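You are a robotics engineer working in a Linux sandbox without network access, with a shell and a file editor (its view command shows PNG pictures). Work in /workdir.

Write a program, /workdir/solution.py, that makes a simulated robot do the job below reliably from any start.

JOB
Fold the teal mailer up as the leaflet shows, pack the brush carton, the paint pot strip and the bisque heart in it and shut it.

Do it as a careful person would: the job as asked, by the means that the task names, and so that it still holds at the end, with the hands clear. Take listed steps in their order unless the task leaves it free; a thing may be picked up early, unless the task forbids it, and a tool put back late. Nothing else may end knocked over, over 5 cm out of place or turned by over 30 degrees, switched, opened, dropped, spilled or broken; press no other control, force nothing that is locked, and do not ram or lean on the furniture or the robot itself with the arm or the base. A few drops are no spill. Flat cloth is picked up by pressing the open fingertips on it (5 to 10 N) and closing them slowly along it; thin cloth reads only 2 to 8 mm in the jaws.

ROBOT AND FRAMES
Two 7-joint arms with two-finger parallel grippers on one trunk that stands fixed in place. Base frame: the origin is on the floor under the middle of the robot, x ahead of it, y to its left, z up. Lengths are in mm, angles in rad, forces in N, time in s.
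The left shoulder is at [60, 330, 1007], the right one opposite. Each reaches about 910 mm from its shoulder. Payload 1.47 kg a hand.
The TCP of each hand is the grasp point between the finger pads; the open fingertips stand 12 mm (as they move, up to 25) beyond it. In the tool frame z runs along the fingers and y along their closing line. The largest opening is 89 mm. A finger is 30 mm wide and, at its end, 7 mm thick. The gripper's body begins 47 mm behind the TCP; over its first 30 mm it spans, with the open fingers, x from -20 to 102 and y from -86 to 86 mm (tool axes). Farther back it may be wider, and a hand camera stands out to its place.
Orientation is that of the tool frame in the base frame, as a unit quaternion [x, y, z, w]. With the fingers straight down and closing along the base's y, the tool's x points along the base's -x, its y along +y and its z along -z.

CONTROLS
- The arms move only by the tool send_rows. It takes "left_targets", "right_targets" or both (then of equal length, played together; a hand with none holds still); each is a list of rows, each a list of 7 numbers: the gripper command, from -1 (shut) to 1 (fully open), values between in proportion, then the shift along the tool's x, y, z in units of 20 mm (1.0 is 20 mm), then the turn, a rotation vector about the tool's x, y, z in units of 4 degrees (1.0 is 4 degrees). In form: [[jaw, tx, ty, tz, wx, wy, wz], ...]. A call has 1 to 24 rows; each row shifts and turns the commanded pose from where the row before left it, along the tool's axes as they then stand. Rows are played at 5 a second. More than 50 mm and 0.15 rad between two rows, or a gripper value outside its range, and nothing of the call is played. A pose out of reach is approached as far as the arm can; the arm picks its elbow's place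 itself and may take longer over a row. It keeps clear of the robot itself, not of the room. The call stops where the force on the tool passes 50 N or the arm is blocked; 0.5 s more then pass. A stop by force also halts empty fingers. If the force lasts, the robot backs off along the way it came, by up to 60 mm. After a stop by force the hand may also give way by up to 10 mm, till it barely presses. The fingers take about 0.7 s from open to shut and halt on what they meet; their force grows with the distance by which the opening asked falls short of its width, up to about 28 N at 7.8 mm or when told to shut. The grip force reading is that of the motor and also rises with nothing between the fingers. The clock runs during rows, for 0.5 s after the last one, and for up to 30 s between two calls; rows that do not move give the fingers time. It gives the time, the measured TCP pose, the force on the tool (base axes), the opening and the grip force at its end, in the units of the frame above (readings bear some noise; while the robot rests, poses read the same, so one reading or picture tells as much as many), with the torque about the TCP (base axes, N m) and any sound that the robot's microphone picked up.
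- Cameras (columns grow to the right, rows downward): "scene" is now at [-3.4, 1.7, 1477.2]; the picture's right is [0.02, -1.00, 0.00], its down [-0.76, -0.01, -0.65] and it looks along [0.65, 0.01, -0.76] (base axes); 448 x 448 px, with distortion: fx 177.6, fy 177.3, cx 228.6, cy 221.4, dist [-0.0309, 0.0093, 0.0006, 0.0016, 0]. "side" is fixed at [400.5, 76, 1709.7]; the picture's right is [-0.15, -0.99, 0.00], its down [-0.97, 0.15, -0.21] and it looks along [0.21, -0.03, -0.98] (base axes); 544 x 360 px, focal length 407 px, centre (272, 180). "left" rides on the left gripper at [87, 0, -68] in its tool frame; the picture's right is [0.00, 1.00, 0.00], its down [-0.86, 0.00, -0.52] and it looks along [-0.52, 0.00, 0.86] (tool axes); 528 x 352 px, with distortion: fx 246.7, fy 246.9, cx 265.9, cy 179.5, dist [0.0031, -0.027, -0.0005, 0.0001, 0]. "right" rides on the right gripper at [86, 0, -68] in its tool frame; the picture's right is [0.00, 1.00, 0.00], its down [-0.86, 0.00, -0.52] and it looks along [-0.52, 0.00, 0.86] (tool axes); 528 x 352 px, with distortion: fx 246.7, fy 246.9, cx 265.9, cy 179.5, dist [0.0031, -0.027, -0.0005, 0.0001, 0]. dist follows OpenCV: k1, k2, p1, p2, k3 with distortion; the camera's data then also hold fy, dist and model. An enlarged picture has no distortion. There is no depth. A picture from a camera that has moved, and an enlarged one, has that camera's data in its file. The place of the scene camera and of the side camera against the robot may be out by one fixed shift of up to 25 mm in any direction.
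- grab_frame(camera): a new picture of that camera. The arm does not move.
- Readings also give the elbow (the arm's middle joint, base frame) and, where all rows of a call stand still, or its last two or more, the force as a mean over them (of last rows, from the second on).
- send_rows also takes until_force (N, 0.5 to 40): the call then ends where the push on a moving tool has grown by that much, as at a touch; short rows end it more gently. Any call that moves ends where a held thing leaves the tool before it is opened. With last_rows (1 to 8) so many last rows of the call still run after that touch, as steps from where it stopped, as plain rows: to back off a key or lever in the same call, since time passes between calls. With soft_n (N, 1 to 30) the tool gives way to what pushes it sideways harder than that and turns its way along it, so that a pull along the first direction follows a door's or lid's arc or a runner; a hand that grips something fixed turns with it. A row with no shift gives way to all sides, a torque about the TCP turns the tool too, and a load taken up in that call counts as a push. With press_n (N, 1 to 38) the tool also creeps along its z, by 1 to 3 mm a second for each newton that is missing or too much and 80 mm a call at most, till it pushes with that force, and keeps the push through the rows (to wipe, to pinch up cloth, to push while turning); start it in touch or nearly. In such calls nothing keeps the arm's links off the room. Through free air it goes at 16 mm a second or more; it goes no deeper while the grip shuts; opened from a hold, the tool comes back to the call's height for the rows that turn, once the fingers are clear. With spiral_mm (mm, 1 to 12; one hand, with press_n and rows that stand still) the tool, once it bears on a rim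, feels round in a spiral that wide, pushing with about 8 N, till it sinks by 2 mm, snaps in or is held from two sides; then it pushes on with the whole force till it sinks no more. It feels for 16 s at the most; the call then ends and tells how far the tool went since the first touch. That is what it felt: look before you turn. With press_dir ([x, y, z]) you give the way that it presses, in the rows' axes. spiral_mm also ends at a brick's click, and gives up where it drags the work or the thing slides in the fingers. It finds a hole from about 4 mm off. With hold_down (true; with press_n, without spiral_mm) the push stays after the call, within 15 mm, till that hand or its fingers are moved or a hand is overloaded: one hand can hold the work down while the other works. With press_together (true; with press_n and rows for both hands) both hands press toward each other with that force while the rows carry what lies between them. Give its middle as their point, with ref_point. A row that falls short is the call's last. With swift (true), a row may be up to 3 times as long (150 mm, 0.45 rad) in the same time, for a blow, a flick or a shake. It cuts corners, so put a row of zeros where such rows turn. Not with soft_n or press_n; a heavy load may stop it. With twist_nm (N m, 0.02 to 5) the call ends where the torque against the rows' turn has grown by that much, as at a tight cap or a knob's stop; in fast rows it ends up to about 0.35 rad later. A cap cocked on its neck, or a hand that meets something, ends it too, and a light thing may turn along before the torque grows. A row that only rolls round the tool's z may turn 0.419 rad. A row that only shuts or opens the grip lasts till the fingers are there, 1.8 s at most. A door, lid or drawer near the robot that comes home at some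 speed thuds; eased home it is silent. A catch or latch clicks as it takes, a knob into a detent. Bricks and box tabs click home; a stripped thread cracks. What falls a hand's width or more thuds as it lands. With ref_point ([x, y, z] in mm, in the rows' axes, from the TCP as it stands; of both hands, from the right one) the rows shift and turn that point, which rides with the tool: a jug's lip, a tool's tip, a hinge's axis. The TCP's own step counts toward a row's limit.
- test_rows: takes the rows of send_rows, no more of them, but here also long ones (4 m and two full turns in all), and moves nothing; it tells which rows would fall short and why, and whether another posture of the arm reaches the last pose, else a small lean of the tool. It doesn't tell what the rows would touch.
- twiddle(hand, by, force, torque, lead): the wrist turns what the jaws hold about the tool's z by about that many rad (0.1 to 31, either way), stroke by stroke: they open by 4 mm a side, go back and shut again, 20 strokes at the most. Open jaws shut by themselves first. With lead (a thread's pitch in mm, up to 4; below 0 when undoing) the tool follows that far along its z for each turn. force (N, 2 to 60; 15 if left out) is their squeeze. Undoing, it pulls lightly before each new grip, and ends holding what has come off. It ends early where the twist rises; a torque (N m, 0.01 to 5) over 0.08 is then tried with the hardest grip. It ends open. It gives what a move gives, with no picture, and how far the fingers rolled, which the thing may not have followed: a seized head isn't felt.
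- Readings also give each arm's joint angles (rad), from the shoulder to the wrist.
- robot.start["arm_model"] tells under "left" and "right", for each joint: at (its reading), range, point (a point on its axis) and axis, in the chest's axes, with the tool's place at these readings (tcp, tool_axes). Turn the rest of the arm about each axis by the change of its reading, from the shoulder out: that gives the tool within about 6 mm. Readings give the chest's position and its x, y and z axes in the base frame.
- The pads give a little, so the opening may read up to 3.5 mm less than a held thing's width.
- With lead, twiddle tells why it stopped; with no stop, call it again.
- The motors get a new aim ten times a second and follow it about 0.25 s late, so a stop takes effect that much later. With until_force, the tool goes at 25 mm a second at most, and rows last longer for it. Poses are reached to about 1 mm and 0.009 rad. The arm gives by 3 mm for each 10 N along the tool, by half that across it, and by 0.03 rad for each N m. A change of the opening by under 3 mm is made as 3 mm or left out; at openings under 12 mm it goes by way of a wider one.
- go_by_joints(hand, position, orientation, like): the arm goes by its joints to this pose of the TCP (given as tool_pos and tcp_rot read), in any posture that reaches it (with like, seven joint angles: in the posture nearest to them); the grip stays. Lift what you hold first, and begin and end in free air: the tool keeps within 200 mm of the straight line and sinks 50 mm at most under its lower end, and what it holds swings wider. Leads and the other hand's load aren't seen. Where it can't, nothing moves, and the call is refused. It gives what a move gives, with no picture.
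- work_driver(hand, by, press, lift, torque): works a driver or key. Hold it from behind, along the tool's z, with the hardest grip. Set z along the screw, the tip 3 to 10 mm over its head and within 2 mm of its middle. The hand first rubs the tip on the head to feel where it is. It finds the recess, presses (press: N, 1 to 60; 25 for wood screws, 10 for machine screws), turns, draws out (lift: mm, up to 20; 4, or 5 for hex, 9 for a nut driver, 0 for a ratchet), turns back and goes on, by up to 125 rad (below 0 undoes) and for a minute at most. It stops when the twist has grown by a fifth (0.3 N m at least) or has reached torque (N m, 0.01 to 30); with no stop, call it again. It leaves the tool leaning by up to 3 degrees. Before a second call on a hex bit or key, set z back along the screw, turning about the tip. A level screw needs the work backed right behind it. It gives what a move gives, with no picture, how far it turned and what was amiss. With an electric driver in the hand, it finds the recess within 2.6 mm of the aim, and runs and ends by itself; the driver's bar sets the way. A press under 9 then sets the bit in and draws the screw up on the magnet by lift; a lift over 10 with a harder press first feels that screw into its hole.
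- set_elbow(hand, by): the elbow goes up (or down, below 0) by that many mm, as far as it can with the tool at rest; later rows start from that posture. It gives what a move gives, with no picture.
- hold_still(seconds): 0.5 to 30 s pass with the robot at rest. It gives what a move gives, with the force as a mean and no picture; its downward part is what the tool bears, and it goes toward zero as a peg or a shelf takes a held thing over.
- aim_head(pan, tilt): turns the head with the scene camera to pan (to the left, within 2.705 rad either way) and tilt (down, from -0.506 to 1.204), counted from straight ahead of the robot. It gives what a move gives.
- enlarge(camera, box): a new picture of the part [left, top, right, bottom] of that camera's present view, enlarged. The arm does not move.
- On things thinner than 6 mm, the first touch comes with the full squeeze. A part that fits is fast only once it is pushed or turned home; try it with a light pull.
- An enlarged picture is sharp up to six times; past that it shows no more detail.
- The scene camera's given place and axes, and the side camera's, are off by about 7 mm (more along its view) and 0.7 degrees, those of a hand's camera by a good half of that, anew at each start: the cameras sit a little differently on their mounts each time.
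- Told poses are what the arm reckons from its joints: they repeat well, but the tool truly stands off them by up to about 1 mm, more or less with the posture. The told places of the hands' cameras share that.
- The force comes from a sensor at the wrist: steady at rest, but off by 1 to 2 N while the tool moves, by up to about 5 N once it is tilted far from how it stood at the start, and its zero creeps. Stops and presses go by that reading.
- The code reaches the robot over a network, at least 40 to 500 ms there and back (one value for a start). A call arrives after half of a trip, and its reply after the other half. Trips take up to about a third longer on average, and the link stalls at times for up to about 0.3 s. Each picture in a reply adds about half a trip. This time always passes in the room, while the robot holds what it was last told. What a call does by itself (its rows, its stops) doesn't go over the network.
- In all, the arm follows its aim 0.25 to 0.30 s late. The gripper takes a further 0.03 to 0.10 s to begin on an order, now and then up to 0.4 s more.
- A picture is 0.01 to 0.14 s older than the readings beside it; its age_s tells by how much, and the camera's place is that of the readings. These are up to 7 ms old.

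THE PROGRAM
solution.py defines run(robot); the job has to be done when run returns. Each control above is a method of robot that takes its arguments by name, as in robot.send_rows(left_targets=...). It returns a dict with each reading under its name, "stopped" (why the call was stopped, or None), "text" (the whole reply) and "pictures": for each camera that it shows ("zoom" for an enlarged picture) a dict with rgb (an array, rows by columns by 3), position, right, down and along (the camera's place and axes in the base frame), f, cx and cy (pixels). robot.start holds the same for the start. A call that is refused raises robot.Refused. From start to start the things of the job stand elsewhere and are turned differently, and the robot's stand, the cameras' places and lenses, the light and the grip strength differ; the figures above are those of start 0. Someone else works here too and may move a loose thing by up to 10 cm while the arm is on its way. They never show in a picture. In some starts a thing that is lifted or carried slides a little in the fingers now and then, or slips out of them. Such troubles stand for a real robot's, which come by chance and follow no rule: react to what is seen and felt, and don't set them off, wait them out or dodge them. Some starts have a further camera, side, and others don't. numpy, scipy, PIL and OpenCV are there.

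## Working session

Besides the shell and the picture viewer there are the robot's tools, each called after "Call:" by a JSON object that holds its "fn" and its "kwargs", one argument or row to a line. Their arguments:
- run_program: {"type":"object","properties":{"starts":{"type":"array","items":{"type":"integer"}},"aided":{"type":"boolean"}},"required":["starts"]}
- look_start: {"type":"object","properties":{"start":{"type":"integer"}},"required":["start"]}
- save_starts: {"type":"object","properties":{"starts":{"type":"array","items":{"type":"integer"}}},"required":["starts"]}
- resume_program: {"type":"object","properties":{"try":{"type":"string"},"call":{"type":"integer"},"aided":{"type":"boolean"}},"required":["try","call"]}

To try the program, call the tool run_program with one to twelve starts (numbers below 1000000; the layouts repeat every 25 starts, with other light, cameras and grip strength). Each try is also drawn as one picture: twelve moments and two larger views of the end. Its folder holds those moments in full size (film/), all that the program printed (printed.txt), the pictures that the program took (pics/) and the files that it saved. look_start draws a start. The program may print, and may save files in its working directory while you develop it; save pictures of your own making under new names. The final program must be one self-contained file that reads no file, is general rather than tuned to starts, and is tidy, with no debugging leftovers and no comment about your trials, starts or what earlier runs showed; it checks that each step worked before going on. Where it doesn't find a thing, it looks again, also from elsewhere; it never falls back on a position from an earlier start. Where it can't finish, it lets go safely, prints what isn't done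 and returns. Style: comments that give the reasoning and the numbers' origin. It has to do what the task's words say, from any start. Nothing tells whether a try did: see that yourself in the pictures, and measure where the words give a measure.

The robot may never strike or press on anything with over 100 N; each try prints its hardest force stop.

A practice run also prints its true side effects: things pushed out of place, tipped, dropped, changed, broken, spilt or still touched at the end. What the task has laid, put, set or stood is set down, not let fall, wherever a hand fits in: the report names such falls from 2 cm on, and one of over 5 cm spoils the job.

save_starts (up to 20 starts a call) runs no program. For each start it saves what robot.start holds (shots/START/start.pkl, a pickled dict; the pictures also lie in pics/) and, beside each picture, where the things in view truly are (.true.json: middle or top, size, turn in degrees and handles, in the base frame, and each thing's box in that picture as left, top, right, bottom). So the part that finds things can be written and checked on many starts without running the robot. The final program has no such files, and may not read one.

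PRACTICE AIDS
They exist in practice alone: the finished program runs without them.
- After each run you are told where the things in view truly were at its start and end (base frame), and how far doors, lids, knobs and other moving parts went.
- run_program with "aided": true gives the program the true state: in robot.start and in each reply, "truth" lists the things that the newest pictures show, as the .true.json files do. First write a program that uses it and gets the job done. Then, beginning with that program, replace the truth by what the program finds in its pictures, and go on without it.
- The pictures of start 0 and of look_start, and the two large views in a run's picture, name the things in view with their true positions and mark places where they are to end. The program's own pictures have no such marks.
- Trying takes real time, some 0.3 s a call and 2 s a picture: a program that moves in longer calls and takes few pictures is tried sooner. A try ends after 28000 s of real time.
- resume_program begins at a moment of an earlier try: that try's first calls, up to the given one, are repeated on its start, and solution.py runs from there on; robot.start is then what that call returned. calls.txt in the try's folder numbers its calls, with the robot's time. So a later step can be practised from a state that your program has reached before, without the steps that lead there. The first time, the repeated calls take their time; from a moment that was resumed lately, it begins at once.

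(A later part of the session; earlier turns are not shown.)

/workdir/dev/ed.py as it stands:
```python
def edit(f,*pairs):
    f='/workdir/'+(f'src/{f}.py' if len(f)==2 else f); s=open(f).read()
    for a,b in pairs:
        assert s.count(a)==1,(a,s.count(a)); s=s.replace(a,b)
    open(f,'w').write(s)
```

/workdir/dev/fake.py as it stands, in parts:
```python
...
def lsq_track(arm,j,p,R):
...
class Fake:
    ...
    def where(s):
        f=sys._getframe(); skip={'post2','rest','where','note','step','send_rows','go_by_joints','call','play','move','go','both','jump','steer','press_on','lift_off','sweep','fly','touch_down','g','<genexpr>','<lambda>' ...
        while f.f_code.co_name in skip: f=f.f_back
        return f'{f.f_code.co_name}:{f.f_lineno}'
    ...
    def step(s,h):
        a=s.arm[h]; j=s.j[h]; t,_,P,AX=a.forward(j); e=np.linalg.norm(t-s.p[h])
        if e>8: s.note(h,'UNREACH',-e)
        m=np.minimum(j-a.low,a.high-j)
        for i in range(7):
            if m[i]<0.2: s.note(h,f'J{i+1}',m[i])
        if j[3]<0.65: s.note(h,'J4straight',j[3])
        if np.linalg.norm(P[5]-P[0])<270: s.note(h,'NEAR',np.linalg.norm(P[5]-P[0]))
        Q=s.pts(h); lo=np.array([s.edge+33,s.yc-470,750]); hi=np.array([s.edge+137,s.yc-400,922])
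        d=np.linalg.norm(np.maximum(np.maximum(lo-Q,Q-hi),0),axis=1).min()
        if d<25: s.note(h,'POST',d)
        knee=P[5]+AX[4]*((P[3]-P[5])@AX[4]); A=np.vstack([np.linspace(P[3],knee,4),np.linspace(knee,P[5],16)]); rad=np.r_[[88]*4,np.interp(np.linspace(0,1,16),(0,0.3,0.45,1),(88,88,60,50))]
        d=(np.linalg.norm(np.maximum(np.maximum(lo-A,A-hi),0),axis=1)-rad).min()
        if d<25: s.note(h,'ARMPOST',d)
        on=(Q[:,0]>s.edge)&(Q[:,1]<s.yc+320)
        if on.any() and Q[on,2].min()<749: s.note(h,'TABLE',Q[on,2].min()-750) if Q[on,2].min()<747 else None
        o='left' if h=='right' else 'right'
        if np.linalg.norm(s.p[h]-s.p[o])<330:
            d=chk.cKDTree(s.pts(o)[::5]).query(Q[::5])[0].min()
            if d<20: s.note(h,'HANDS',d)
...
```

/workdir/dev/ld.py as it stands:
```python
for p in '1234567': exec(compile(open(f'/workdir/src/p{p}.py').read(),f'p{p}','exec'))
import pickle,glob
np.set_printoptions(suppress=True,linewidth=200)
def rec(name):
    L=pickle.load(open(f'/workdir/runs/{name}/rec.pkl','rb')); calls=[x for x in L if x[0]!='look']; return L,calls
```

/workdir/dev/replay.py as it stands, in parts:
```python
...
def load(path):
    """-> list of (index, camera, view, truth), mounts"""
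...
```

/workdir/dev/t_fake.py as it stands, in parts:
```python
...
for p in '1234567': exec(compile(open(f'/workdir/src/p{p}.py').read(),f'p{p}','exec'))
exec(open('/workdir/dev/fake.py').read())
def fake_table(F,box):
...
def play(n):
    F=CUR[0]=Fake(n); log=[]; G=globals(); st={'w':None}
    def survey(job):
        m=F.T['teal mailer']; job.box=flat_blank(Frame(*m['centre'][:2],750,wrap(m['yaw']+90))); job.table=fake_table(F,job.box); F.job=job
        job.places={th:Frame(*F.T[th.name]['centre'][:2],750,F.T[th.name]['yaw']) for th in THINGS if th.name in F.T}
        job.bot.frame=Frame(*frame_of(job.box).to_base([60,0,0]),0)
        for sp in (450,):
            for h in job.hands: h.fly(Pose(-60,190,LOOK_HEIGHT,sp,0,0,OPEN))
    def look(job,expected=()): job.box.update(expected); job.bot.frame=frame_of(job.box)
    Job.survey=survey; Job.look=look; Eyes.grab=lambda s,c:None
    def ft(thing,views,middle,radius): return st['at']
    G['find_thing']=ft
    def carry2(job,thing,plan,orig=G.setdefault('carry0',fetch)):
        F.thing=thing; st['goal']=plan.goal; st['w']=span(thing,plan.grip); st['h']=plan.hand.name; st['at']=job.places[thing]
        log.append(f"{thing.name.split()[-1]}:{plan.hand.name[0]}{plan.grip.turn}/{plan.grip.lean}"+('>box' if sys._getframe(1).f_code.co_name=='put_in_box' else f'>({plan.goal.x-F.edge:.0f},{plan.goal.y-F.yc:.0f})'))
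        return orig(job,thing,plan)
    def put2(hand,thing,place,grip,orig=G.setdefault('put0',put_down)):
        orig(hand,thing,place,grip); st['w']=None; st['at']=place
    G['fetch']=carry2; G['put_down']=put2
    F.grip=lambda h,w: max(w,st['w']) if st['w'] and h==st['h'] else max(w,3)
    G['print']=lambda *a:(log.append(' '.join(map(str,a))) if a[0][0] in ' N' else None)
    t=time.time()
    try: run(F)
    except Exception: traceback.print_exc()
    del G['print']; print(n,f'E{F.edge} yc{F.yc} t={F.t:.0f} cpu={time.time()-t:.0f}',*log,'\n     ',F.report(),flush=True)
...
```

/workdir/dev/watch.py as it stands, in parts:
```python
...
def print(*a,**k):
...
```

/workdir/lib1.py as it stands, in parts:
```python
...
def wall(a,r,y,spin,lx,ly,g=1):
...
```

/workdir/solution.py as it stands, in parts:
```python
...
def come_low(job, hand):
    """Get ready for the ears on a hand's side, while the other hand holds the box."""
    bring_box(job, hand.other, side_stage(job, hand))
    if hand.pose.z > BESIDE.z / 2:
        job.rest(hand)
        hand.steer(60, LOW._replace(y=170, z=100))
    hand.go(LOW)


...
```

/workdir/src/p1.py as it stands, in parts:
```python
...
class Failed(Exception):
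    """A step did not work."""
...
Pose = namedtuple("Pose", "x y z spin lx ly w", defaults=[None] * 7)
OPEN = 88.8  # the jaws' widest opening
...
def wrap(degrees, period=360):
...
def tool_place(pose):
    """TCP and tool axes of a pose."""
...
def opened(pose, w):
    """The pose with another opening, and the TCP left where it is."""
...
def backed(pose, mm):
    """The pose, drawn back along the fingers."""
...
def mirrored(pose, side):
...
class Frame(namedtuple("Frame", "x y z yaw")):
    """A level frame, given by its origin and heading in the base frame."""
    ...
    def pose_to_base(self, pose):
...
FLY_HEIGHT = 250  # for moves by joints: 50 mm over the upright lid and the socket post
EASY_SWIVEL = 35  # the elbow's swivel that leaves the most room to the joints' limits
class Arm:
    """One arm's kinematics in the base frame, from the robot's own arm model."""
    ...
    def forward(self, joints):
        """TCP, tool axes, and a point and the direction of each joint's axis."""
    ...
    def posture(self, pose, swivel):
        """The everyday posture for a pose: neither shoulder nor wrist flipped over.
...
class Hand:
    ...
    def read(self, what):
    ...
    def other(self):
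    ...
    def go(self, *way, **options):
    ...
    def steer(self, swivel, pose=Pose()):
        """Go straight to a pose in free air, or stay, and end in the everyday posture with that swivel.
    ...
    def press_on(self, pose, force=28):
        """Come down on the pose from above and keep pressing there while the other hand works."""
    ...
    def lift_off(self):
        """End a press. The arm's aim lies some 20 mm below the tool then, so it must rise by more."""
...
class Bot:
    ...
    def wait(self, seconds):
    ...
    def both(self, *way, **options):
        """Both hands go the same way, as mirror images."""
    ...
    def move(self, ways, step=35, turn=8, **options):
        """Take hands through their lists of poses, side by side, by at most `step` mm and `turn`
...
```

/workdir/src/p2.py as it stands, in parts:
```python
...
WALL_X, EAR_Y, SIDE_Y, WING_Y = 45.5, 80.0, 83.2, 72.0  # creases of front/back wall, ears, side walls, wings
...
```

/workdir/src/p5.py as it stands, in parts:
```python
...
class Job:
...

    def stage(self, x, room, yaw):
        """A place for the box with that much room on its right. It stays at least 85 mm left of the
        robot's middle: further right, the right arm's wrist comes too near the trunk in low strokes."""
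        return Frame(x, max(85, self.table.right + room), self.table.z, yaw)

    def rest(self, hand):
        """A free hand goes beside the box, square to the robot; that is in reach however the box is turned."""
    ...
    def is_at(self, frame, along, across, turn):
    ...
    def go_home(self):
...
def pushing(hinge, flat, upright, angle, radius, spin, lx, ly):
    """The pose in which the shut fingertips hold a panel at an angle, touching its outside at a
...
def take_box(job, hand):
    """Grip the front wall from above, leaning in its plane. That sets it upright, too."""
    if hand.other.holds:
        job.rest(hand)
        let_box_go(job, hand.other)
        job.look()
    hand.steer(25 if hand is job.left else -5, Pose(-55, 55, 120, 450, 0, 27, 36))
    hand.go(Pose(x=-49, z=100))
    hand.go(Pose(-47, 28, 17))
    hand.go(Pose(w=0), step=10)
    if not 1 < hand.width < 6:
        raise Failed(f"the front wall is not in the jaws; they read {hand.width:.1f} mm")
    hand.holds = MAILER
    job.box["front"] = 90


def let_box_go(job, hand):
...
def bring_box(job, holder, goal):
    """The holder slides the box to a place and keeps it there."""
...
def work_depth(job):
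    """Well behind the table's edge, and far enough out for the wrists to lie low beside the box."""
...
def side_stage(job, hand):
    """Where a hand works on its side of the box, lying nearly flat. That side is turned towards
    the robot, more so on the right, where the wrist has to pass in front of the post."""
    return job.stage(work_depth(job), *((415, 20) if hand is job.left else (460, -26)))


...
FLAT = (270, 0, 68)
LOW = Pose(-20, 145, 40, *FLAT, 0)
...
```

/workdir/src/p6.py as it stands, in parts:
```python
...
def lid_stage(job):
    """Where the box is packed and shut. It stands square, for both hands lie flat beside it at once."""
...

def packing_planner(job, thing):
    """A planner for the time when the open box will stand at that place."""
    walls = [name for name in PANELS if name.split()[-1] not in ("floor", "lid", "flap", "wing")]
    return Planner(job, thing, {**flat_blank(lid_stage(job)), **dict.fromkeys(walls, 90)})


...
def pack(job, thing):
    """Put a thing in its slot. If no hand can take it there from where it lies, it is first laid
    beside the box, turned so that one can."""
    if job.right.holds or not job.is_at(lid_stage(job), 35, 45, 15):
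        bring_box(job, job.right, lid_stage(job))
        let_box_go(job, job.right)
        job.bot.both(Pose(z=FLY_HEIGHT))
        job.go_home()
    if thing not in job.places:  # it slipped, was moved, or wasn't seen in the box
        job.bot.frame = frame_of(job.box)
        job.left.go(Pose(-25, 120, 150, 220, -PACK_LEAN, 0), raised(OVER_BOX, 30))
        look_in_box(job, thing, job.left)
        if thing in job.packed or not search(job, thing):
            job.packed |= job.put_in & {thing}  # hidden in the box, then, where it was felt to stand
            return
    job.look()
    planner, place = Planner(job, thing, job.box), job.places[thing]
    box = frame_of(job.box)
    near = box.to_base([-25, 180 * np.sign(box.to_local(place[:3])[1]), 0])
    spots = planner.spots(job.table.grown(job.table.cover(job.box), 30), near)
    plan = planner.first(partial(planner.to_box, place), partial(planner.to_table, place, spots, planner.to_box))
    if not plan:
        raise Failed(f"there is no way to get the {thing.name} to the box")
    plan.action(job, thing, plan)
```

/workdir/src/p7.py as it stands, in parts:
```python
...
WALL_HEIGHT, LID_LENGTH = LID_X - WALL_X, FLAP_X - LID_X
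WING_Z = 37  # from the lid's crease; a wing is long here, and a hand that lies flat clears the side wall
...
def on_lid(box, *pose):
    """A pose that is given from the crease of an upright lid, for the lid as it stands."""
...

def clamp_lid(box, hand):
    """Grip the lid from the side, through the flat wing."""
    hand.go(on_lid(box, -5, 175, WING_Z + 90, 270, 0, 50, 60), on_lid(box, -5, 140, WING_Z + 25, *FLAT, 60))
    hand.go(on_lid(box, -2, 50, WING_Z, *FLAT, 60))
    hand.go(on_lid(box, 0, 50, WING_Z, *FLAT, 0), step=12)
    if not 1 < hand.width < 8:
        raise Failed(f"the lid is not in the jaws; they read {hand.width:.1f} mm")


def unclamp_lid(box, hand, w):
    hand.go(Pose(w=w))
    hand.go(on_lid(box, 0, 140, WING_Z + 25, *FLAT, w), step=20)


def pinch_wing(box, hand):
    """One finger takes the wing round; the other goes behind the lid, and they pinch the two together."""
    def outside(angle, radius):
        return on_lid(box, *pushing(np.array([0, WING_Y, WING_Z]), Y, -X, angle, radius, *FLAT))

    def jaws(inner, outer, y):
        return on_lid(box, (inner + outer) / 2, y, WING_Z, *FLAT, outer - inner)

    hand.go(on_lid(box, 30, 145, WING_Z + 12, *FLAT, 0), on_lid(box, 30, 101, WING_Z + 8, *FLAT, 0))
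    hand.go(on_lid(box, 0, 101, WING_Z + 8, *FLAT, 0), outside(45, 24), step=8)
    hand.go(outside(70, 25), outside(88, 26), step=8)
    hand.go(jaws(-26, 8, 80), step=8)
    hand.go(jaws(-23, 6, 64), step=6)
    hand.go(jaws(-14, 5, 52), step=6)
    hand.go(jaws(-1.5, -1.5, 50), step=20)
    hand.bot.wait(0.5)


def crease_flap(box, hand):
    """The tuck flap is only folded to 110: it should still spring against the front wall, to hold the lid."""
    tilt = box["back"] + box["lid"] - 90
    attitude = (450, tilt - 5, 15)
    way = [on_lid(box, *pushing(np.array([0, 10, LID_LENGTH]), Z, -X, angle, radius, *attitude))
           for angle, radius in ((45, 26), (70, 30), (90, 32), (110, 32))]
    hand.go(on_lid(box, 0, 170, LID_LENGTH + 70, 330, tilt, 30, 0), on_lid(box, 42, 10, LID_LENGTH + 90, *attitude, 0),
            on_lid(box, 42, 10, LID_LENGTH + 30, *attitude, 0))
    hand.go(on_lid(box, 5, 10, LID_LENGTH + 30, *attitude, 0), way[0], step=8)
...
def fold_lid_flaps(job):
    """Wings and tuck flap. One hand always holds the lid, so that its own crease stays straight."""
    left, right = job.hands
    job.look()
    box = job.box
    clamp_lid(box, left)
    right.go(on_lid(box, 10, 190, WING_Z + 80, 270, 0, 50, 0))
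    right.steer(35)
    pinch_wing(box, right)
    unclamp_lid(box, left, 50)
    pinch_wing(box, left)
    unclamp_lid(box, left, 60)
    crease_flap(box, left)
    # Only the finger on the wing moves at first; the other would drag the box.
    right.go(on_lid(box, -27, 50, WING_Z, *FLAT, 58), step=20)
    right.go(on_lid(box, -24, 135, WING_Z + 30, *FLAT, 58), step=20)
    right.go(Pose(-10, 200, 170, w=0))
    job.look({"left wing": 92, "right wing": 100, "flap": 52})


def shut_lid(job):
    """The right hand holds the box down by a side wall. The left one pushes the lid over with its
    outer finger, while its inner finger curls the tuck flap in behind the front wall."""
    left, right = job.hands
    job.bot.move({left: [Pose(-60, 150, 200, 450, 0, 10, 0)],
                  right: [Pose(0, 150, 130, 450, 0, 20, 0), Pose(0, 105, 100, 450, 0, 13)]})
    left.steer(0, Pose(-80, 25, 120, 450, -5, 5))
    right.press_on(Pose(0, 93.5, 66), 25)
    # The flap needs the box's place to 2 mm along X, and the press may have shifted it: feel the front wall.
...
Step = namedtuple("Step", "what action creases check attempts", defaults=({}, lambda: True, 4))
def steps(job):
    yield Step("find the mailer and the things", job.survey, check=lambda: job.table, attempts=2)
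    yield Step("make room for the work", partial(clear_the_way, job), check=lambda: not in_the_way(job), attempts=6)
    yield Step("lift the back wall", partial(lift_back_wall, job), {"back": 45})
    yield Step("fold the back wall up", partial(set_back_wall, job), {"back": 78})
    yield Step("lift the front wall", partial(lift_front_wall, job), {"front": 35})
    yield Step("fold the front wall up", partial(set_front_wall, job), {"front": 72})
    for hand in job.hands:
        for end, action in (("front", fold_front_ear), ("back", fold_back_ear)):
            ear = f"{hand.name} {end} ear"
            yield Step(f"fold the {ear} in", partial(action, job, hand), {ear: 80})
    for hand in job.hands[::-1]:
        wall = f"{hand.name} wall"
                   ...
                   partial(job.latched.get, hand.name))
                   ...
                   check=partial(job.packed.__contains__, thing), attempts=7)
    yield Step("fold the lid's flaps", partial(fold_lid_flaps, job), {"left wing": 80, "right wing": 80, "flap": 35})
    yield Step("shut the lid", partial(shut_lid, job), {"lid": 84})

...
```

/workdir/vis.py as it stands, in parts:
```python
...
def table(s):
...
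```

View /workdir/v/post.png

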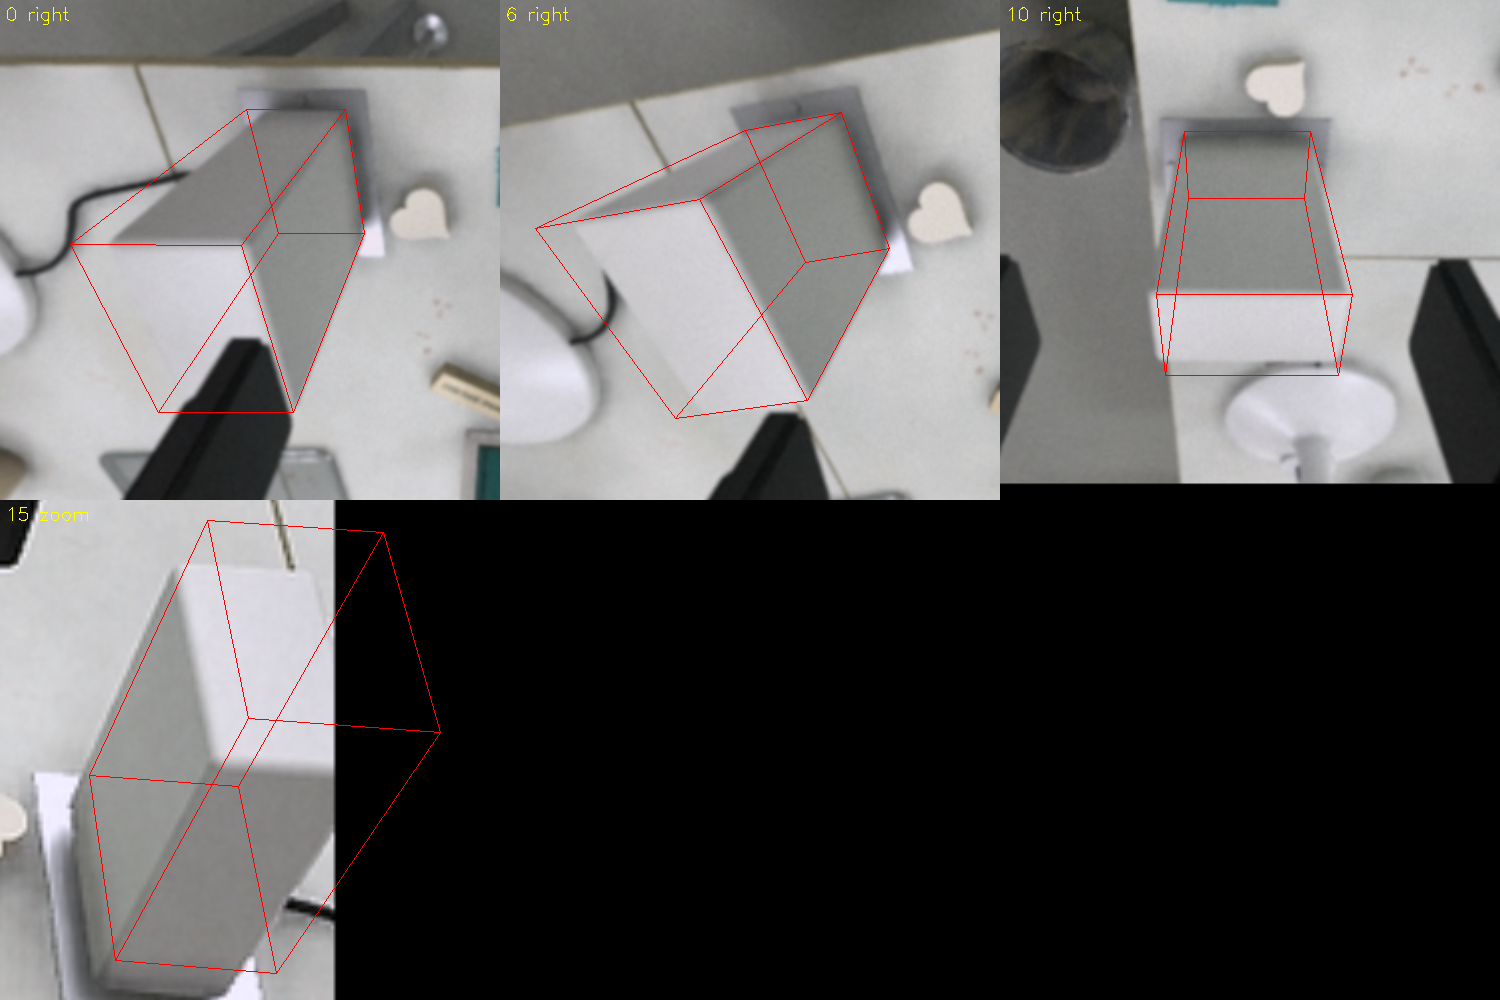

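```bash
cd /workdir && cp /tmp/p5.bak src/p5.py && cat > /tmp/a.py <<'E'
exec(open('/workdir/dev/ld.py').read())
import sys; sys.path.insert(0,"/workdir")
exec(open('/workdir/dev/fake.py').read())
print(sorted({true_table(n) for n in range(25)}))
st=pickle.load(open(f'shots/3/start.pkl','rb')); arm=Arm(st,'right')
path=[(-20,170,100),(-20,145,40),(-72,135,21),(-72,109,21),(-12,85,21),(-25,48,21),(0,140,24),(80,134,21),(85,109,21),(20,95,21),(44,54,21)]
def ev(edge,yc,x,y,yaw,sw,lean=68):
    F=Frame(x,y,750,yaw); lo=np.array([edge+33,yc-455,750]); hi=np.array([edge+137,yc-400,922])
    poses=[F.pose_to_base(mirrored(Pose(*p,270,0,lean,0),-1)) for p in path]
    j=arm.posture(poses[0],sw)
    if j is None: return None
    D=[];M=[];N=[]
    for a,b in zip(poses,poses[1:]):
        for p in np.linspace(a,b,4)[1:]:
            j=lsq_track(arm,j,*tool_place(p)); t,_,P,AX=arm.forward(j)
            knee=P[5]+AX[4]*((P[3]-P[5])@AX[4]); A=np.vstack([np.linspace(P[3],knee,4),np.linspace(knee,P[5],16)]); rad=np.r_[[70]*4,np.interp(np.linspace(0,1,16),(0,0.5,0.6,1),(66,66,58,55))]
            D.append((np.linalg.norm(np.maximum(np.maximum(lo-A,A-hi),0),axis=1)-rad).min()); M.append(np.minimum(j-arm.low,arm.high-j).min()); N.append(np.linalg.norm(P[5]-P[0]))
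    return round(min(D)),round(min(M),2),round(min(N))
combos=sorted({true_table(n) for n in range(25)})
for room in (460,490):
  for yaw in (-26,-34):
    for sw in (30,45,60):
        print(room,yaw,sw,*[f'{ev(e,yc,max(e+110,570),max(85,yc-378+room),yaw,sw)}'.replace(' ','') for e,yc in combos])
E
python3 /tmp/a.py
```

```text
[(430.0, -52.0), (430.0, -2.0), (430.0, 48.0), (430.0, 98.0), (430.0, 148.0), (480.0, -2.0), (480.0, 98.0)]
460 -26 30 (-5,np.float64(0.6),310) (-30,np.float64(0.6),310) (-33,np.float64(0.63),317) (-35,np.float64(0.63),334) (-35,np.float64(0.65),357) (-1,np.float64(0.67),328) (-2,np.float64(0.68),352)
460 -26 45 (6,np.float64(0.56),298) (-2,np.float64(0.56),298) (-15,np.float64(0.58),305) (-24,np.float64(0.65),323) (-30,np.float64(0.71),348) (32,np.float64(0.5),320) (14,np.float64(0.67),340)
460 -26 60 (19,np.float64(0.49),279) (7,np.float64(0.49),279) (-3,np.float64(0.53),291) (-16,np.float64(0.61),314) (-24,np.float64(0.62),343) (43,np.float64(0.56),298) (24,np.float64(0.6),329)
460 -34 30 (50,np.float64(0.45),268) (21,np.float64(0.45),268) (17,np.float64(0.44),286) (16,np.float64(0.46),312) (16,np.float64(0.5),344) (52,np.float64(0.52),286) (43,np.float64(0.52),327)
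460 -34 45 (40,np.float64(0.42),259) (21,np.float64(0.42),259) (11,np.float64(0.49),279) (6,np.float64(0.49),308) (4,np.float64(0.51),342) (58,np.float64(0.48),276) (40,np.float64(0.55),322)
460 -34 60 (37,np.float64(0.4),251) (24,np.float64(0.4),251) (14,np.float64(0.48),274) (4,np.float64(0.51),306) (-2,np.float64(0.52),341) (59,np.float64(0.45),267) (42,np.float64(0.57),319)
490 -26 30 (-5,np.float64(0.6),310) (-20,np.float64(0.61),314) (-19,np.float64(0.63),326) (-19,np.float64(0.64),347) (-20,np.float64(0.67),374) (7,np.float64(0.69),335) (4,np.float64(0.69),364)
490 -26 45 (6,np.float64(0.56),298) (-8,np.float64(0.57),300) (-19,np.float64(0.62),314) (-24,np.float64(0.7),337) (-26,np.float64(0.71),366) (31,np.float64(0.6),321) (11,np.float64(0.68),354)
490 -26 60 (19,np.float64(0.49),279) (4,np.float64(0.51),284) (-10,np.float64(0.58),304) (-19,np.float64(0.62),330) (-25,np.float64(0.61),362) (43,np.float64(0.57),303) (19,np.float64(0.6),345)
490 -34 30 (50,np.float64(0.45),268) (34,np.float64(0.45),277) (33,np.float64(0.45),301) (33,np.float64(0.48),331) (33,np.float64(0.54),364) (59,np.float64(0.51),294) (56,np.float64(0.54),344)
490 -34 45 (40,np.float64(0.42),259) (24,np.float64(0.46),269) (19,np.float64(0.49),296) (16,np.float64(0.5),328) (16,np.float64(0.54),364) (58,np.float64(0.51),285) (45,np.float64(0.56),341)
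490 -34 60 (37,np.float64(0.4),251) (24,np.float64(0.44),263) (12,np.float64(0.52),292) (5,np.float64(0.51),327) (2,np.float64(0.53),364) (59,np.float64(0.49),279) (41,np.float64(0.57),339)
```

```bash
cd /workdir && export OMP_NUM_THREADS=1 OPENBLAS_NUM_THREADS=1; python3 - <<'E'
import sys; sys.path.insert(0,'/workdir/dev')
from ed import edit
s=open('dev/fake.py').read()
s=s.replace("rad=np.r_[[88]*4,np.interp(np.linspace(0,1,16),(0,0.3,0.45,1),(88,88,60,50))]","rad=np.r_[[70]*4,np.interp(np.linspace(0,1,16),(0,0.5,0.6,1),(66,66,58,55))]").replace("yc-470,750]); hi","yc-455,750]); hi")
open('dev/fake.py','w').write(s)
edit('p5',
('''    def stage(self, x, room, yaw):
        """A place for the box with that much room on its right. It stays at least 85 mm left of the
        robot's middle: further right, the right arm's wrist comes too near the trunk in low strokes."""
        return Frame(x, max(85, self.table.right + room), self.table.z, yaw)
''','''    def stage(self, x, room, yaw, least_y=85):
        """A place for the box with that much room on its right. It stays left of the robot's
        middle, or the right wrist would come too near the arm's own base in low strokes."""
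        return Frame(x, max(least_y, self.table.right + room), self.table.z, yaw)
'''),
('''the robot, more so on the right, where the wrist has to pass in front of the post."""
    return job.stage(work_depth(job), *((415, 20) if hand is job.left else (460, -26)))''',
'''the robot, more so on the right, where the forearm has to pass in front of the post."""
    return job.stage(work_depth(job), *((415, 20) if hand is job.left else (490, -34, 135)))'''),
("hand.steer(60, LOW._replace(y=170, z=100))","hand.steer(60 if hand is job.left else 30, LOW._replace(y=170, z=100))"))
E
(TO=400 python3 dev/t_fake.py 3 10 8 > /tmp/f1.txt 2>&1 &) ; TO=400 python3 dev/t_fake.py 0 1 12 2>&1; sleep 6; cat /tmp/f1.txt; python3 - <<'E'
import sys; sys.path.insert(0,'/workdir')
from vis import table
print([(n,*map(int,table(n))) for n in range(25)])
E
```

```text
0 E480.0 yc98.0 t=690 cpu=13 carton:r90/0>(76,-290) strip:l90/12>(340,214) carton:r90/12>box strip:l90/12>box heart:r0/12>box 
      take_box:311 r:BOX=3
1 E430.0 yc-2.0 t=696 cpu=13 carton:r0/0>(246,-238) carton:r90/12>box strip:l180/12>(126,266) strip:l270/12>box heart:r0/12>box 
      fold_side_wall:424 r:NEAR=247 | fold_side_wall:425 r:NEAR=241 | fold_side_wall:427 r:NEAR=256 | take_box:311 r:BOX=4
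12 E430.0 yc48.0 t=672 cpu=12 strip:l90/-12>(366,216) carton:r90/12>box strip:l270/12>box heart:r0/12>box 
      fold_side_wall:424 r:NEAR=262 | fold_side_wall:425 r:NEAR=256 | take_box:311 r:BOX=5 | fetch:192 r:J7=0.19 | fetch:206 r:J7=0.19 | fetch:207 r:J7=0.18 | fetch:212 r:J7=0.18 | fetch:216 r:J7=0.18
3 E430.0 yc148.0 t=682 cpu=13 strip:l270/-12>(366,212) carton:r270/12>box strip:l90/12>box heart:r315/24>(126,-124) heart:l0/12>box 
      lift_front_wall:270 l:J7=0.19 | take_box:311 r:NOPOSTURE=-5 | fetch:191 l:J7=0.16 | fetch:192 l:J7=0.16 | fetch:216 l:J7=0.20 | fetch:217 l:J7=0.19 | pinch_wing:42 r:ARMPOST=23 | shut_lid:94 l:NOPOSTURE=0
10 E430.0 yc-2.0 t=679 cpu=13 strip:l0/-12>(54,-262) carton:r270/12>box strip:r90/12>box heart:r0/12>box 
      drag_by_notches:149 l:J7=0.15 | drag_by_notches:151 l:J7=0.18 | fold_side_wall:424 r:NEAR=247 | fold_side_wall:425 r:NEAR=241 | fold_side_wall:427 r:NEAR=256 | take_box:311 r:BOX=4
8 E430 yc-2 t=702 cpu=16 strip:l90/-12>(366,218) carton:r0/-24>(126,-94) carton:r270/12>box strip:l270/12>box heart:r0/12>box 
      fold_side_wall:424 r:NEAR=247 | fold_side_wall:425 r:NEAR=241 | fold_side_wall:427 r:NEAR=256 | take_box:311 r:BOX=4 | fetch:206 r:LEAF=11 | fetch:207 r:LEAF=3 | fetch:212 r:LEAF=3 | fetch:216 r:LEAF=3
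[(0, 480, 98), (1, 430, -2), (2, 480, 98), (3, 430, 148), (4, 430, 98), (5, 430, -2), (6, 430, 98), (7, 480, 98), (8, 430, -2), (9, 430, -2), (10, 430, -2), (11, 430, 48), (12, 430, 48), (13, 430, 48), (14, 430, 48), (15, 430, 98), (16, 430, 148), (17, 430, 98), (18, 430, -52), (19, 480, -2), (20, 480, 98), (21, 430, 48), (22, 430, 148), (23, 430, -2), (24, 480, 98)]
```

```bash
cd /workdir && export OMP_NUM_THREADS=1 OPENBLAS_NUM_THREADS=1; python3 - <<'E'
import sys; sys.path.insert(0,'/workdir/dev')
from ed import edit
s=open('src/p7.py').read()
a=s.index('def clamp_lid(box, hand):'); b=s.index('def shut_lid(job):')
new='''def clamp_lid(box, hand):
    """Grip the flat tuck flap from above. Askew, the pads span 45 mm of its width, and so bear
    twice the 0.35 N m with which the push on a wing twists the box."""
    grip = on_lid(box, 0, 0, LID_LENGTH + 5, 270, 0, 30, 0)
    above = backed(opened(grip, OPEN), 70)
    hand.go(Pose(z=above.z), above)
    hand.go(opened(grip, OPEN), step=25)
    hand.go(grip, step=15)
    if not 1 < hand.width < 6:
        raise Failed(f"the tuck flap is not in the jaws; they read {hand.width:.1f} mm")


def unclamp_lid(hand):
    hand.go(opened(hand.pose, 30), step=30)
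    hand.go(backed(hand.pose, 90), Pose(y=170, w=0))


def pinch_wing(box, hand):
    """One finger takes the wing round; the other goes behind the lid, and they pinch the two together."""
    def outside(angle, radius):
        return on_lid(box, *pushing(np.array([0, WING_Y, WING_Z]), Y, -X, angle, radius, *FLAT))

    def jaws(inner, outer, y):
        return on_lid(box, (inner + outer) / 2, y, WING_Z, *FLAT, outer - inner)

    hand.go(on_lid(box, 30, 145, WING_Z + 12, *FLAT, 0), on_lid(box, 30, 101, WING_Z + 8, *FLAT, 0))
    hand.go(on_lid(box, 0, 101, WING_Z + 8, *FLAT, 0), outside(45, 24), step=8)
    hand.go(outside(70, 25), outside(88, 26), step=8)
    hand.go(jaws(-26, 8, 80), step=8)
    hand.go(jaws(-23, 6, 64), step=6)
    hand.go(jaws(-14, 5, 52), step=6)
    hand.go(jaws(-1.5, -1.5, 50), step=20)
    hand.bot.wait(0.5)
    if not 5 < hand.width < 11:  # two layers of card and the bend between them
        raise Failed(f"the wing is not pinched to the lid; the jaws read {hand.width:.1f} mm")


def let_wing_go(box, hand):
    """Only the finger on the wing moves at first; the other would drag the box."""
    hand.go(on_lid(box, -27, 50, WING_Z, *FLAT, 58), step=20)
    hand.go(on_lid(box, -24, 135, WING_Z + 30, *FLAT, 58), step=20)


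def crease_flap(box, hand):
    """The tuck flap is only folded to 110: it should still spring against the front wall, to hold the lid.
    It is pushed near the hand that holds the lid, so as not to twist the lid out of that."""
    tilt = box["back"] + box["lid"] - 90
    attitude = (450, tilt - 5, 15)
    way = [on_lid(box, *pushing(np.array([0, -15, LID_LENGTH]), Z, -X, angle, radius, *attitude))
           for angle, radius in ((45, 26), (70, 30), (90, 32), (110, 32))]
    hand.go(on_lid(box, 0, 170, LID_LENGTH + 80, 330, tilt, 30, 0), on_lid(box, 42, -15, LID_LENGTH + 90, *attitude, 0),
            on_lid(box, 42, -15, LID_LENGTH + 30, *attitude, 0))
    hand.go(on_lid(box, 5, -15, LID_LENGTH + 30, *attitude, 0), way[0], step=8)
    hand.go(*way[1:], step=8)
    hand.bot.wait(0.5)
    hand.go(*way[-2::-1], step=15)
    hand.go(on_lid(box, -10, -15, LID_LENGTH + 80, *attitude, 0))
    hand.go(on_lid(box, -40, 170, LID_LENGTH + 90, 450, tilt, 20, 0))


def fold_wing(job, hand, with_flap):
    """One hand always holds the lid, so that its own crease stays straight."""
    job.look()
    square_box(job)
    box, holder = job.box, hand.other
    hand.steer(EASY_SWIVEL, on_lid(box, 10, 190, WING_Z + 80, 270, 0, 50, 0))
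    clamp_lid(box, holder)
    pinch_wing(box, hand)
    if with_flap:
        unclamp_lid(holder)
        crease_flap(box, holder)
        let_wing_go(box, hand)
    else:
        let_wing_go(box, hand)
        unclamp_lid(holder)
    hand.go(Pose(y=190, w=0))
    for each in job.hands:
        job.rest(each)
    job.look({f"{hand.name} wing": 96, "flap": 52 * with_flap})


def ease_wing(hand):
    """The wing that was pinched for long stands at over 100. From under the tuck flap, a finger bends it back."""
    hand.go(Pose(-60, 60, 150, 360, -45, 0), Pose(-15, 25, 125), Pose(15, 25, 100))
    hand.go(Pose(y=76), step=8)
    hand.bot.wait(0.5)
    hand.go(Pose(y=25), step=15)
    hand.go(Pose(-30, 25, 135), Pose(-80, 25, 140))


'''
s=s[:a]+new+s[b:]
open('src/p7.py','w').write(s)
edit('p7',('''    left, right = job.hands
    job.bot.move({left: [Pose(-60, 150, 200, 450, 0, 10, 0)],
                  right: [Pose(0, 150, 130, 450, 0, 20, 0), Pose(0, 105, 100, 450, 0, 13)]})
    left.steer(0, Pose(-80, 25, 120, 450, -5, 5))
    right.press_on(Pose(0, 93.5, 66), 25)
''','''    left, right = job.hands
    square_box(job)
    job.bot.move({left: [Pose(-60, 170, 170, 360, -20, 10, 0)],
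                  right: [Pose(-10, 190, 140, 450, 0, 20, 0), Pose(0, 105, 100, 450, 0, 13)]})
    right.press_on(Pose(0, 93.5, 66), 25)
    if job.box["left wing"] > 96 and job.box["lid"] < 15:
        ease_wing(left)
    left.steer(10, Pose(-80, 25, 120, 450, -5, 5))
'''),
('''    yield Step("fold the lid's flaps", partial(fold_lid_flaps, job), {"left wing": 80, "right wing": 80, "flap": 35})
''','''    yield Step("fold the right wing in", partial(fold_wing, job, job.right, False), {"right wing": 80})
    yield Step("fold the left wing and the tuck flap in", partial(fold_wing, job, job.left, True),
               {"left wing": 80, "flap": 35})
'''))
edit('p6',('''    if job.right.holds or not job.is_at(lid_stage(job), 35, 45, 15):
        bring_box(job, job.right, lid_stage(job))
        let_box_go(job, job.right)
        job.bot.both(Pose(z=FLY_HEIGHT))
        job.go_home()
''','''    square_box(job)
'''),
('''def packing_planner(job, thing):''','''def square_box(job):
    """Leave the box at that place, if it isn't near it yet."""
    if job.right.holds or not job.is_at(lid_stage(job), 35, 45, 15):
        hand = job.right if job.right.holds or wrap(job.box["yaw"]) > 0 else job.left  # the one whose wrist turns so far
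        bring_box(job, hand, lid_stage(job))
        let_box_go(job, hand)
        job.bot.both(Pose(z=FLY_HEIGHT))
        job.go_home()


def packing_planner(job, thing):'''))
edit('p5',('''    hand.steer(25 if hand is job.left else -5, Pose(-55, 55, 120, 450, 0, 27, 36))
    hand.go(Pose(x=-49, z=100))
    hand.go(Pose(-47, 28, 17))
''','''    hand.go(Pose(-60, 150, 130))  # round the wing
    hand.steer(25 if hand is job.left else 0, Pose(-55, 55, 120, 450, 0, 27, 36))
    hand.go(Pose(x=-49, z=100))
    hand.go(Pose(-47, 28, 44 if job.put_in else 17))  # above the things, once they are in
'''),("(490, -34, 135)","(490, -34, 160)"))
s=open('dev/t_fake.py').read()
s=s.replace("else max(w,3)","else max(w,7 if F.where().startswith('pinch_wing') else 3)")
open('dev/t_fake.py','w').write(s)
s=open('dev/fake.py').read()
s=s.replace("skip={'post2',","skip={'post2','rep','wait','hold_still',")
open('dev/fake.py','w').write(s)
E
sed -i 's/def look(job,expected=()): job.box.update(expected)/def look(job,expected=()): job.box.update(expected); job.box["left wing"]+=4*("left wing" in expected)/' dev/t_fake.py
(TO=400 python3 dev/t_fake.py 3 10 19 > /tmp/f1.txt 2>&1 &) ; TO=400 python3 dev/t_fake.py 0 4 12 2>&1; sleep 6; cat /tmp/f1.txt
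```

```text
0 E480.0 yc98.0 t=740 cpu=14 carton:r90/0>(76,-290) strip:l90/12>(340,214) carton:r90/12>box strip:l90/12>box heart:r0/12>box 
      take_box:312 r:NOPOSTURE=0 | fold_wing:95 r:POST=17 | unclamp_lid:34 r:J4straight=0.61 | crease_flap:70 r:J4straight=0.50 r:UNREACH=-579 r:J2=0.02 r:J6=0.02 r:J7=0.02 | crease_flap:72 r:UNREACH=-166 r:J3=0.02 r:J5=0.02 r:J4straight=0.50 | crease_flap:73 r:UNREACH=-53 r:J3=0.02 r:J5=0.02 r:J4straight=0.58 | crease_flap:75 r:UNREACH=-98 r:J3=0.02 r:J5=0.02 r:J4straight=0.50 | crease_flap:76 r:UNREACH=-186 r:J3=0.02 r:J5=0.02 r:J4straight=0.50 | crease_flap:77 r:UNREACH=-65 r:J3=0.02 r:J5=0.02 r:J4straight=0.52 r:J2=0.17 | fold_wing:97 r:J2=0.05 r:J3=-0.64 r:J5=-0.09 r:SWING=-733
4 E430.0 yc98.0 t=715 cpu=13 strip:l90/-12>(366,214) carton:r270/12>box strip:l270/12>box heart:r0/12>box 
      take_box:312 r:NOPOSTURE=0 | fetch:191 l:J7=0.18 | fetch:192 l:J7=0.18 | crease_flap:70 r:UNREACH=-348 r:J4straight=0.50 | crease_flap:72 r:UNREACH=-214 r:J4straight=0.50 | crease_flap:76 r:J4straight=0.50 r:UNREACH=-165 | shut_lid:120 l:SWING=-38
12 E430.0 yc48.0 t=709 cpu=12 strip:l90/-12>(366,216) carton:r90/12>box strip:l270/12>box heart:r0/12>box 
      take_box:311 r:NEAR=267 | fold_side_wall:425 r:NEAR=262 | fold_side_wall:426 r:NEAR=256 | fetch:192 r:J7=0.19 | fetch:206 r:J7=0.19 | fetch:207 r:J7=0.18 | fetch:212 r:J7=0.18 | fetch:216 r:J7=0.18 | crease_flap:70 r:J4straight=0.50 r:UNREACH=-189 | crease_flap:72 r:J4straight=0.61 | shut_lid:153 l:J7=0.14
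3 E430.0 yc148.0 t=729 cpu=14 strip:l270/-12>(366,212) carton:r270/12>box strip:l90/12>box heart:r315/24>(126,-124) heart:l0/12>box 
      lift_front_wall:270 l:J7=0.19 | take_box:312 r:NOPOSTURE=0 | fetch:191 l:J7=0.16 | fetch:192 l:J7=0.16 | fetch:216 l:J7=0.20 | fetch:217 l:J7=0.19 | clamp_lid:25 r:UNREACH=-58 r:J4straight=0.50 | clamp_lid:26 r:J4straight=0.50 r:UNREACH=-36 | clamp_lid:27 r:UNREACH=-115 r:J4straight=0.50 | unclamp_lid:33 r:UNREACH=-14 r:J4straight=0.50 | unclamp_lid:34 r:UNREACH=-71 r:J4straight=0.50 | crease_flap:70 r:UNREACH=-592 r:J4straight=0.50 r:J2=0.02 r:J6=0.04 r:J7=0.02 r:J3=0.02 r:J5=0.02 | crease_flap:72 r:UNREACH=-289 r:J3=0.02 r:J5=0.02 r:J4straight=0.50 | crease_flap:73 r:UNREACH=-168 r:J3=0.02 r:J5=0.02 r:J4straight=0.50 | crease_flap:75 r:UNREACH=-76 r:J3=0.02 r:J5=0.02 r:J4straight=0.50 | crease_flap:76 r:UNREACH=-259 r:J3=0.02 r:J5=0.02 r:J4straight=0.50 | crease_flap:77 r:UNREACH=-65 r:J3=0.02 r:J5=0.02 r:J4straight=0.61 r:J2=0.17 | fold_wing:97 r:J2=0.03 r:J3=-0.62 r:J5=-0.10 r:SWING=-738 | shut_lid:120 l:NEAR=269 l:SWING=-92
10 E430.0 yc-2.0 t=719 cpu=13 strip:l0/-12>(54,-262) carton:r270/12>box strip:r90/12>box heart:r0/12>box 
      drag_by_notches:149 l:J7=0.15 | drag_by_notches:151 l:J7=0.18 | take_box:311 r:NEAR=267 | fold_side_wall:425 r:NEAR=260 | fold_side_wall:426 r:NEAR=254 | fold_side_wall:428 r:NEAR=269 | crease_flap:70 r:UNREACH=-140 r:J4straight=0.50 | shut_lid:153 l:J7=0.10
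19 E480.0 yc-2.0 t=731 cpu=16 strip:l270/24>(52,-310) carton:r90/12>box strip:r270/12>box heart:r0/24>(76,-94) heart:r0/12>box 
      crease_flap:70 r:UNREACH=-204 r:J4straight=0.50 | crease_flap:72 r:J4straight=0.55 | shut_lid:153 l:J7=0.18
```

```bash
cd /workdir && export OMP_NUM_THREADS=1 OPENBLAS_NUM_THREADS=1; python3 - <<'E'
import sys; sys.path.insert(0,'/workdir/dev')
from ed import edit
edit('p7',('''    """Grip the flat tuck flap from above. Askew, the pads span 45 mm of its width, and so bear
    twice the 0.35 N m with which the push on a wing twists the box."""
    grip = on_lid(box, 0, 0, LID_LENGTH + 5, 270, 0, 30, 0)
''','''    """Grip the flat tuck flap over its corner. Askew, the pads span 50 mm of its width, and so bear
    twice the 0.5 N m with which the push on a wing twists the box."""
    grip = on_lid(box, 0, 15, LID_LENGTH - 2, 270, 0, 50, 0)
'''),
('''    hand.go(Pose(z=above.z), above)
''','''    hand.go(above._replace(y=170), above)
'''),
("above = backed(opened(grip, OPEN), 70)","above = backed(opened(grip, OPEN), 75)"),
('''    hand.go(backed(hand.pose, 90), Pose(y=170, w=0))''','''    hand.go(backed(hand.pose, 90), Pose(y=150, w=0))'''),
('''def ease_wing(hand):
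    """The wing that was pinched for long stands at over 100. From under the tuck flap, a finger bends it back."""
    hand.go(Pose(-60, 60, 150, 360, -45, 0), Pose(-15, 25, 125), Pose(15, 25, 100))
    hand.go(Pose(y=76), step=8)
    hand.bot.wait(0.5)
    hand.go(Pose(y=25), step=15)
    hand.go(Pose(-30, 25, 135), Pose(-80, 25, 140))


''',''),
('''def fold_wing(job, hand, with_flap):''','''def hold_box_down(hand):
    """Press on the top of a side wall."""
    hand.go(Pose(-10, 190, 140, 450, 0, 20, 0), Pose(0, 105, 100, 450, 0, 13))
    hand.press_on(Pose(0, 93.5, 66), 25)


def ease_wing(job, hand):
    """A wing that was pinched for long stands at over 100. From under the tuck flap, a finger bends it back."""
    hold_box_down(hand.other)
    hand.go(Pose(-60, 150, 150, 360, -30, 20, 0), Pose(-50, 35, 145, 360, -45, 0), Pose(15, 35, 100))
    hand.go(Pose(y=76), step=8)
    job.bot.wait(0.5)
    hand.go(Pose(y=35), step=15)
    hand.go(Pose(-50, 35, 145), Pose(-60, 150, 150, 360, -30, 20))
    hand.other.lift_off()
    hand.other.go(Pose(y=170, z=140))


def fold_wing(job, hand, with_flap):'''),
('''    for each in job.hands:
        job.rest(each)
    job.look({f"{hand.name} wing": 96, "flap": 52 * with_flap})
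''','''    if with_flap:
        ease_wing(job, hand)
    for each in job.hands:
        job.rest(each)
    job.look({f"{hand.name} wing": 92, "flap": 52 * with_flap})
'''),
('''    job.bot.move({left: [Pose(-60, 170, 170, 360, -20, 10, 0)],
                  right: [Pose(-10, 190, 140, 450, 0, 20, 0), Pose(0, 105, 100, 450, 0, 13)]})
    right.press_on(Pose(0, 93.5, 66), 25)
    if job.box["left wing"] > 96 and job.box["lid"] < 15:
        ease_wing(left)
    left.steer(10, Pose(-80, 25, 120, 450, -5, 5))
''','''    left.go(Pose(-60, 170, 170, 450, 0, 10, 0))
    left.steer(0, Pose(-80, 25, 120, 450, -5, 5))
    hold_box_down(right)
'''),
('''    yield Step("fold the right wing in", partial(fold_wing, job, job.right, False), {"right wing": 80})
    yield Step("fold the left wing and the tuck flap in", partial(fold_wing, job, job.left, True),
               {"left wing": 80, "flap": 35})
''','''    yield Step("fold the left wing in", partial(fold_wing, job, job.left, False), {"left wing": 80})
    yield Step("fold the right wing and the tuck flap in", partial(fold_wing, job, job.right, True),
               {"right wing": 80, "flap": 35})
'''))
edit('p5',("hand.steer(25 if hand is job.left else 0,","hand.steer(25 if hand is job.left else -5,"))
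E
sed -i 's/; job.box\["left wing"\]+=4\*("left wing" in expected)//' dev/t_fake.py
(TO=400 python3 dev/t_fake.py 3 10 19 > /tmp/f1.txt 2>&1 &) ; TO=400 python3 dev/t_fake.py 0 4 12 2>&1; sleep 6; cat /tmp/f1.txt
```

```text
0 E480.0 yc98.0 t=748 cpu=13 carton:r90/0>(76,-290) strip:l90/12>(340,214) carton:r90/12>box strip:l90/12>box heart:r0/12>box 
      fold_wing:113 r:POST=17
4 E430.0 yc98.0 t=727 cpu=12 strip:l90/-12>(366,214) carton:r270/12>box strip:l270/12>box heart:r0/12>box 
      fetch:191 l:J7=0.18 | fetch:192 l:J7=0.18 | shut_lid:127 l:NOPOSTURE=0
12 E430.0 yc48.0 t=736 cpu=13 strip:l90/-12>(366,216) carton:r90/12>box strip:l270/12>box heart:r0/12>box 
      take_box:311 r:NEAR=267 | fold_side_wall:425 r:NEAR=262 | fold_side_wall:426 r:NEAR=256 | fetch:192 r:J7=0.19 | fetch:206 r:J7=0.19 | fetch:207 r:J7=0.18 | fetch:212 r:J7=0.18 | fetch:216 r:J7=0.18
3 E430.0 yc148.0 t=740 cpu=14 strip:l270/-12>(366,212) carton:r270/12>box strip:l90/12>box heart:r315/24>(126,-124) heart:l0/12>box 
      lift_front_wall:270 l:J7=0.19 | take_box:312 r:NOPOSTURE=-5 | fetch:191 l:J7=0.16 | fetch:192 l:J7=0.16 | fetch:216 l:J7=0.20 | fetch:217 l:J7=0.19 | shut_lid:127 l:NOPOSTURE=0
10 E430.0 yc-2.0 t=743 cpu=13 strip:l0/-12>(54,-262) carton:r270/12>box strip:r90/12>box heart:r0/12>box 
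      drag_by_notches:149 l:J7=0.15 | drag_by_notches:151 l:J7=0.18 | take_box:311 r:NEAR=267 | fold_side_wall:425 r:NEAR=260 | fold_side_wall:426 r:NEAR=254 | fold_side_wall:428 r:NEAR=269
19 E480.0 yc-2.0 t=760 cpu=17 strip:l270/24>(52,-310) carton:r90/12>box strip:r270/12>box heart:r0/24>(76,-94) heart:r0/12>box 
      
```

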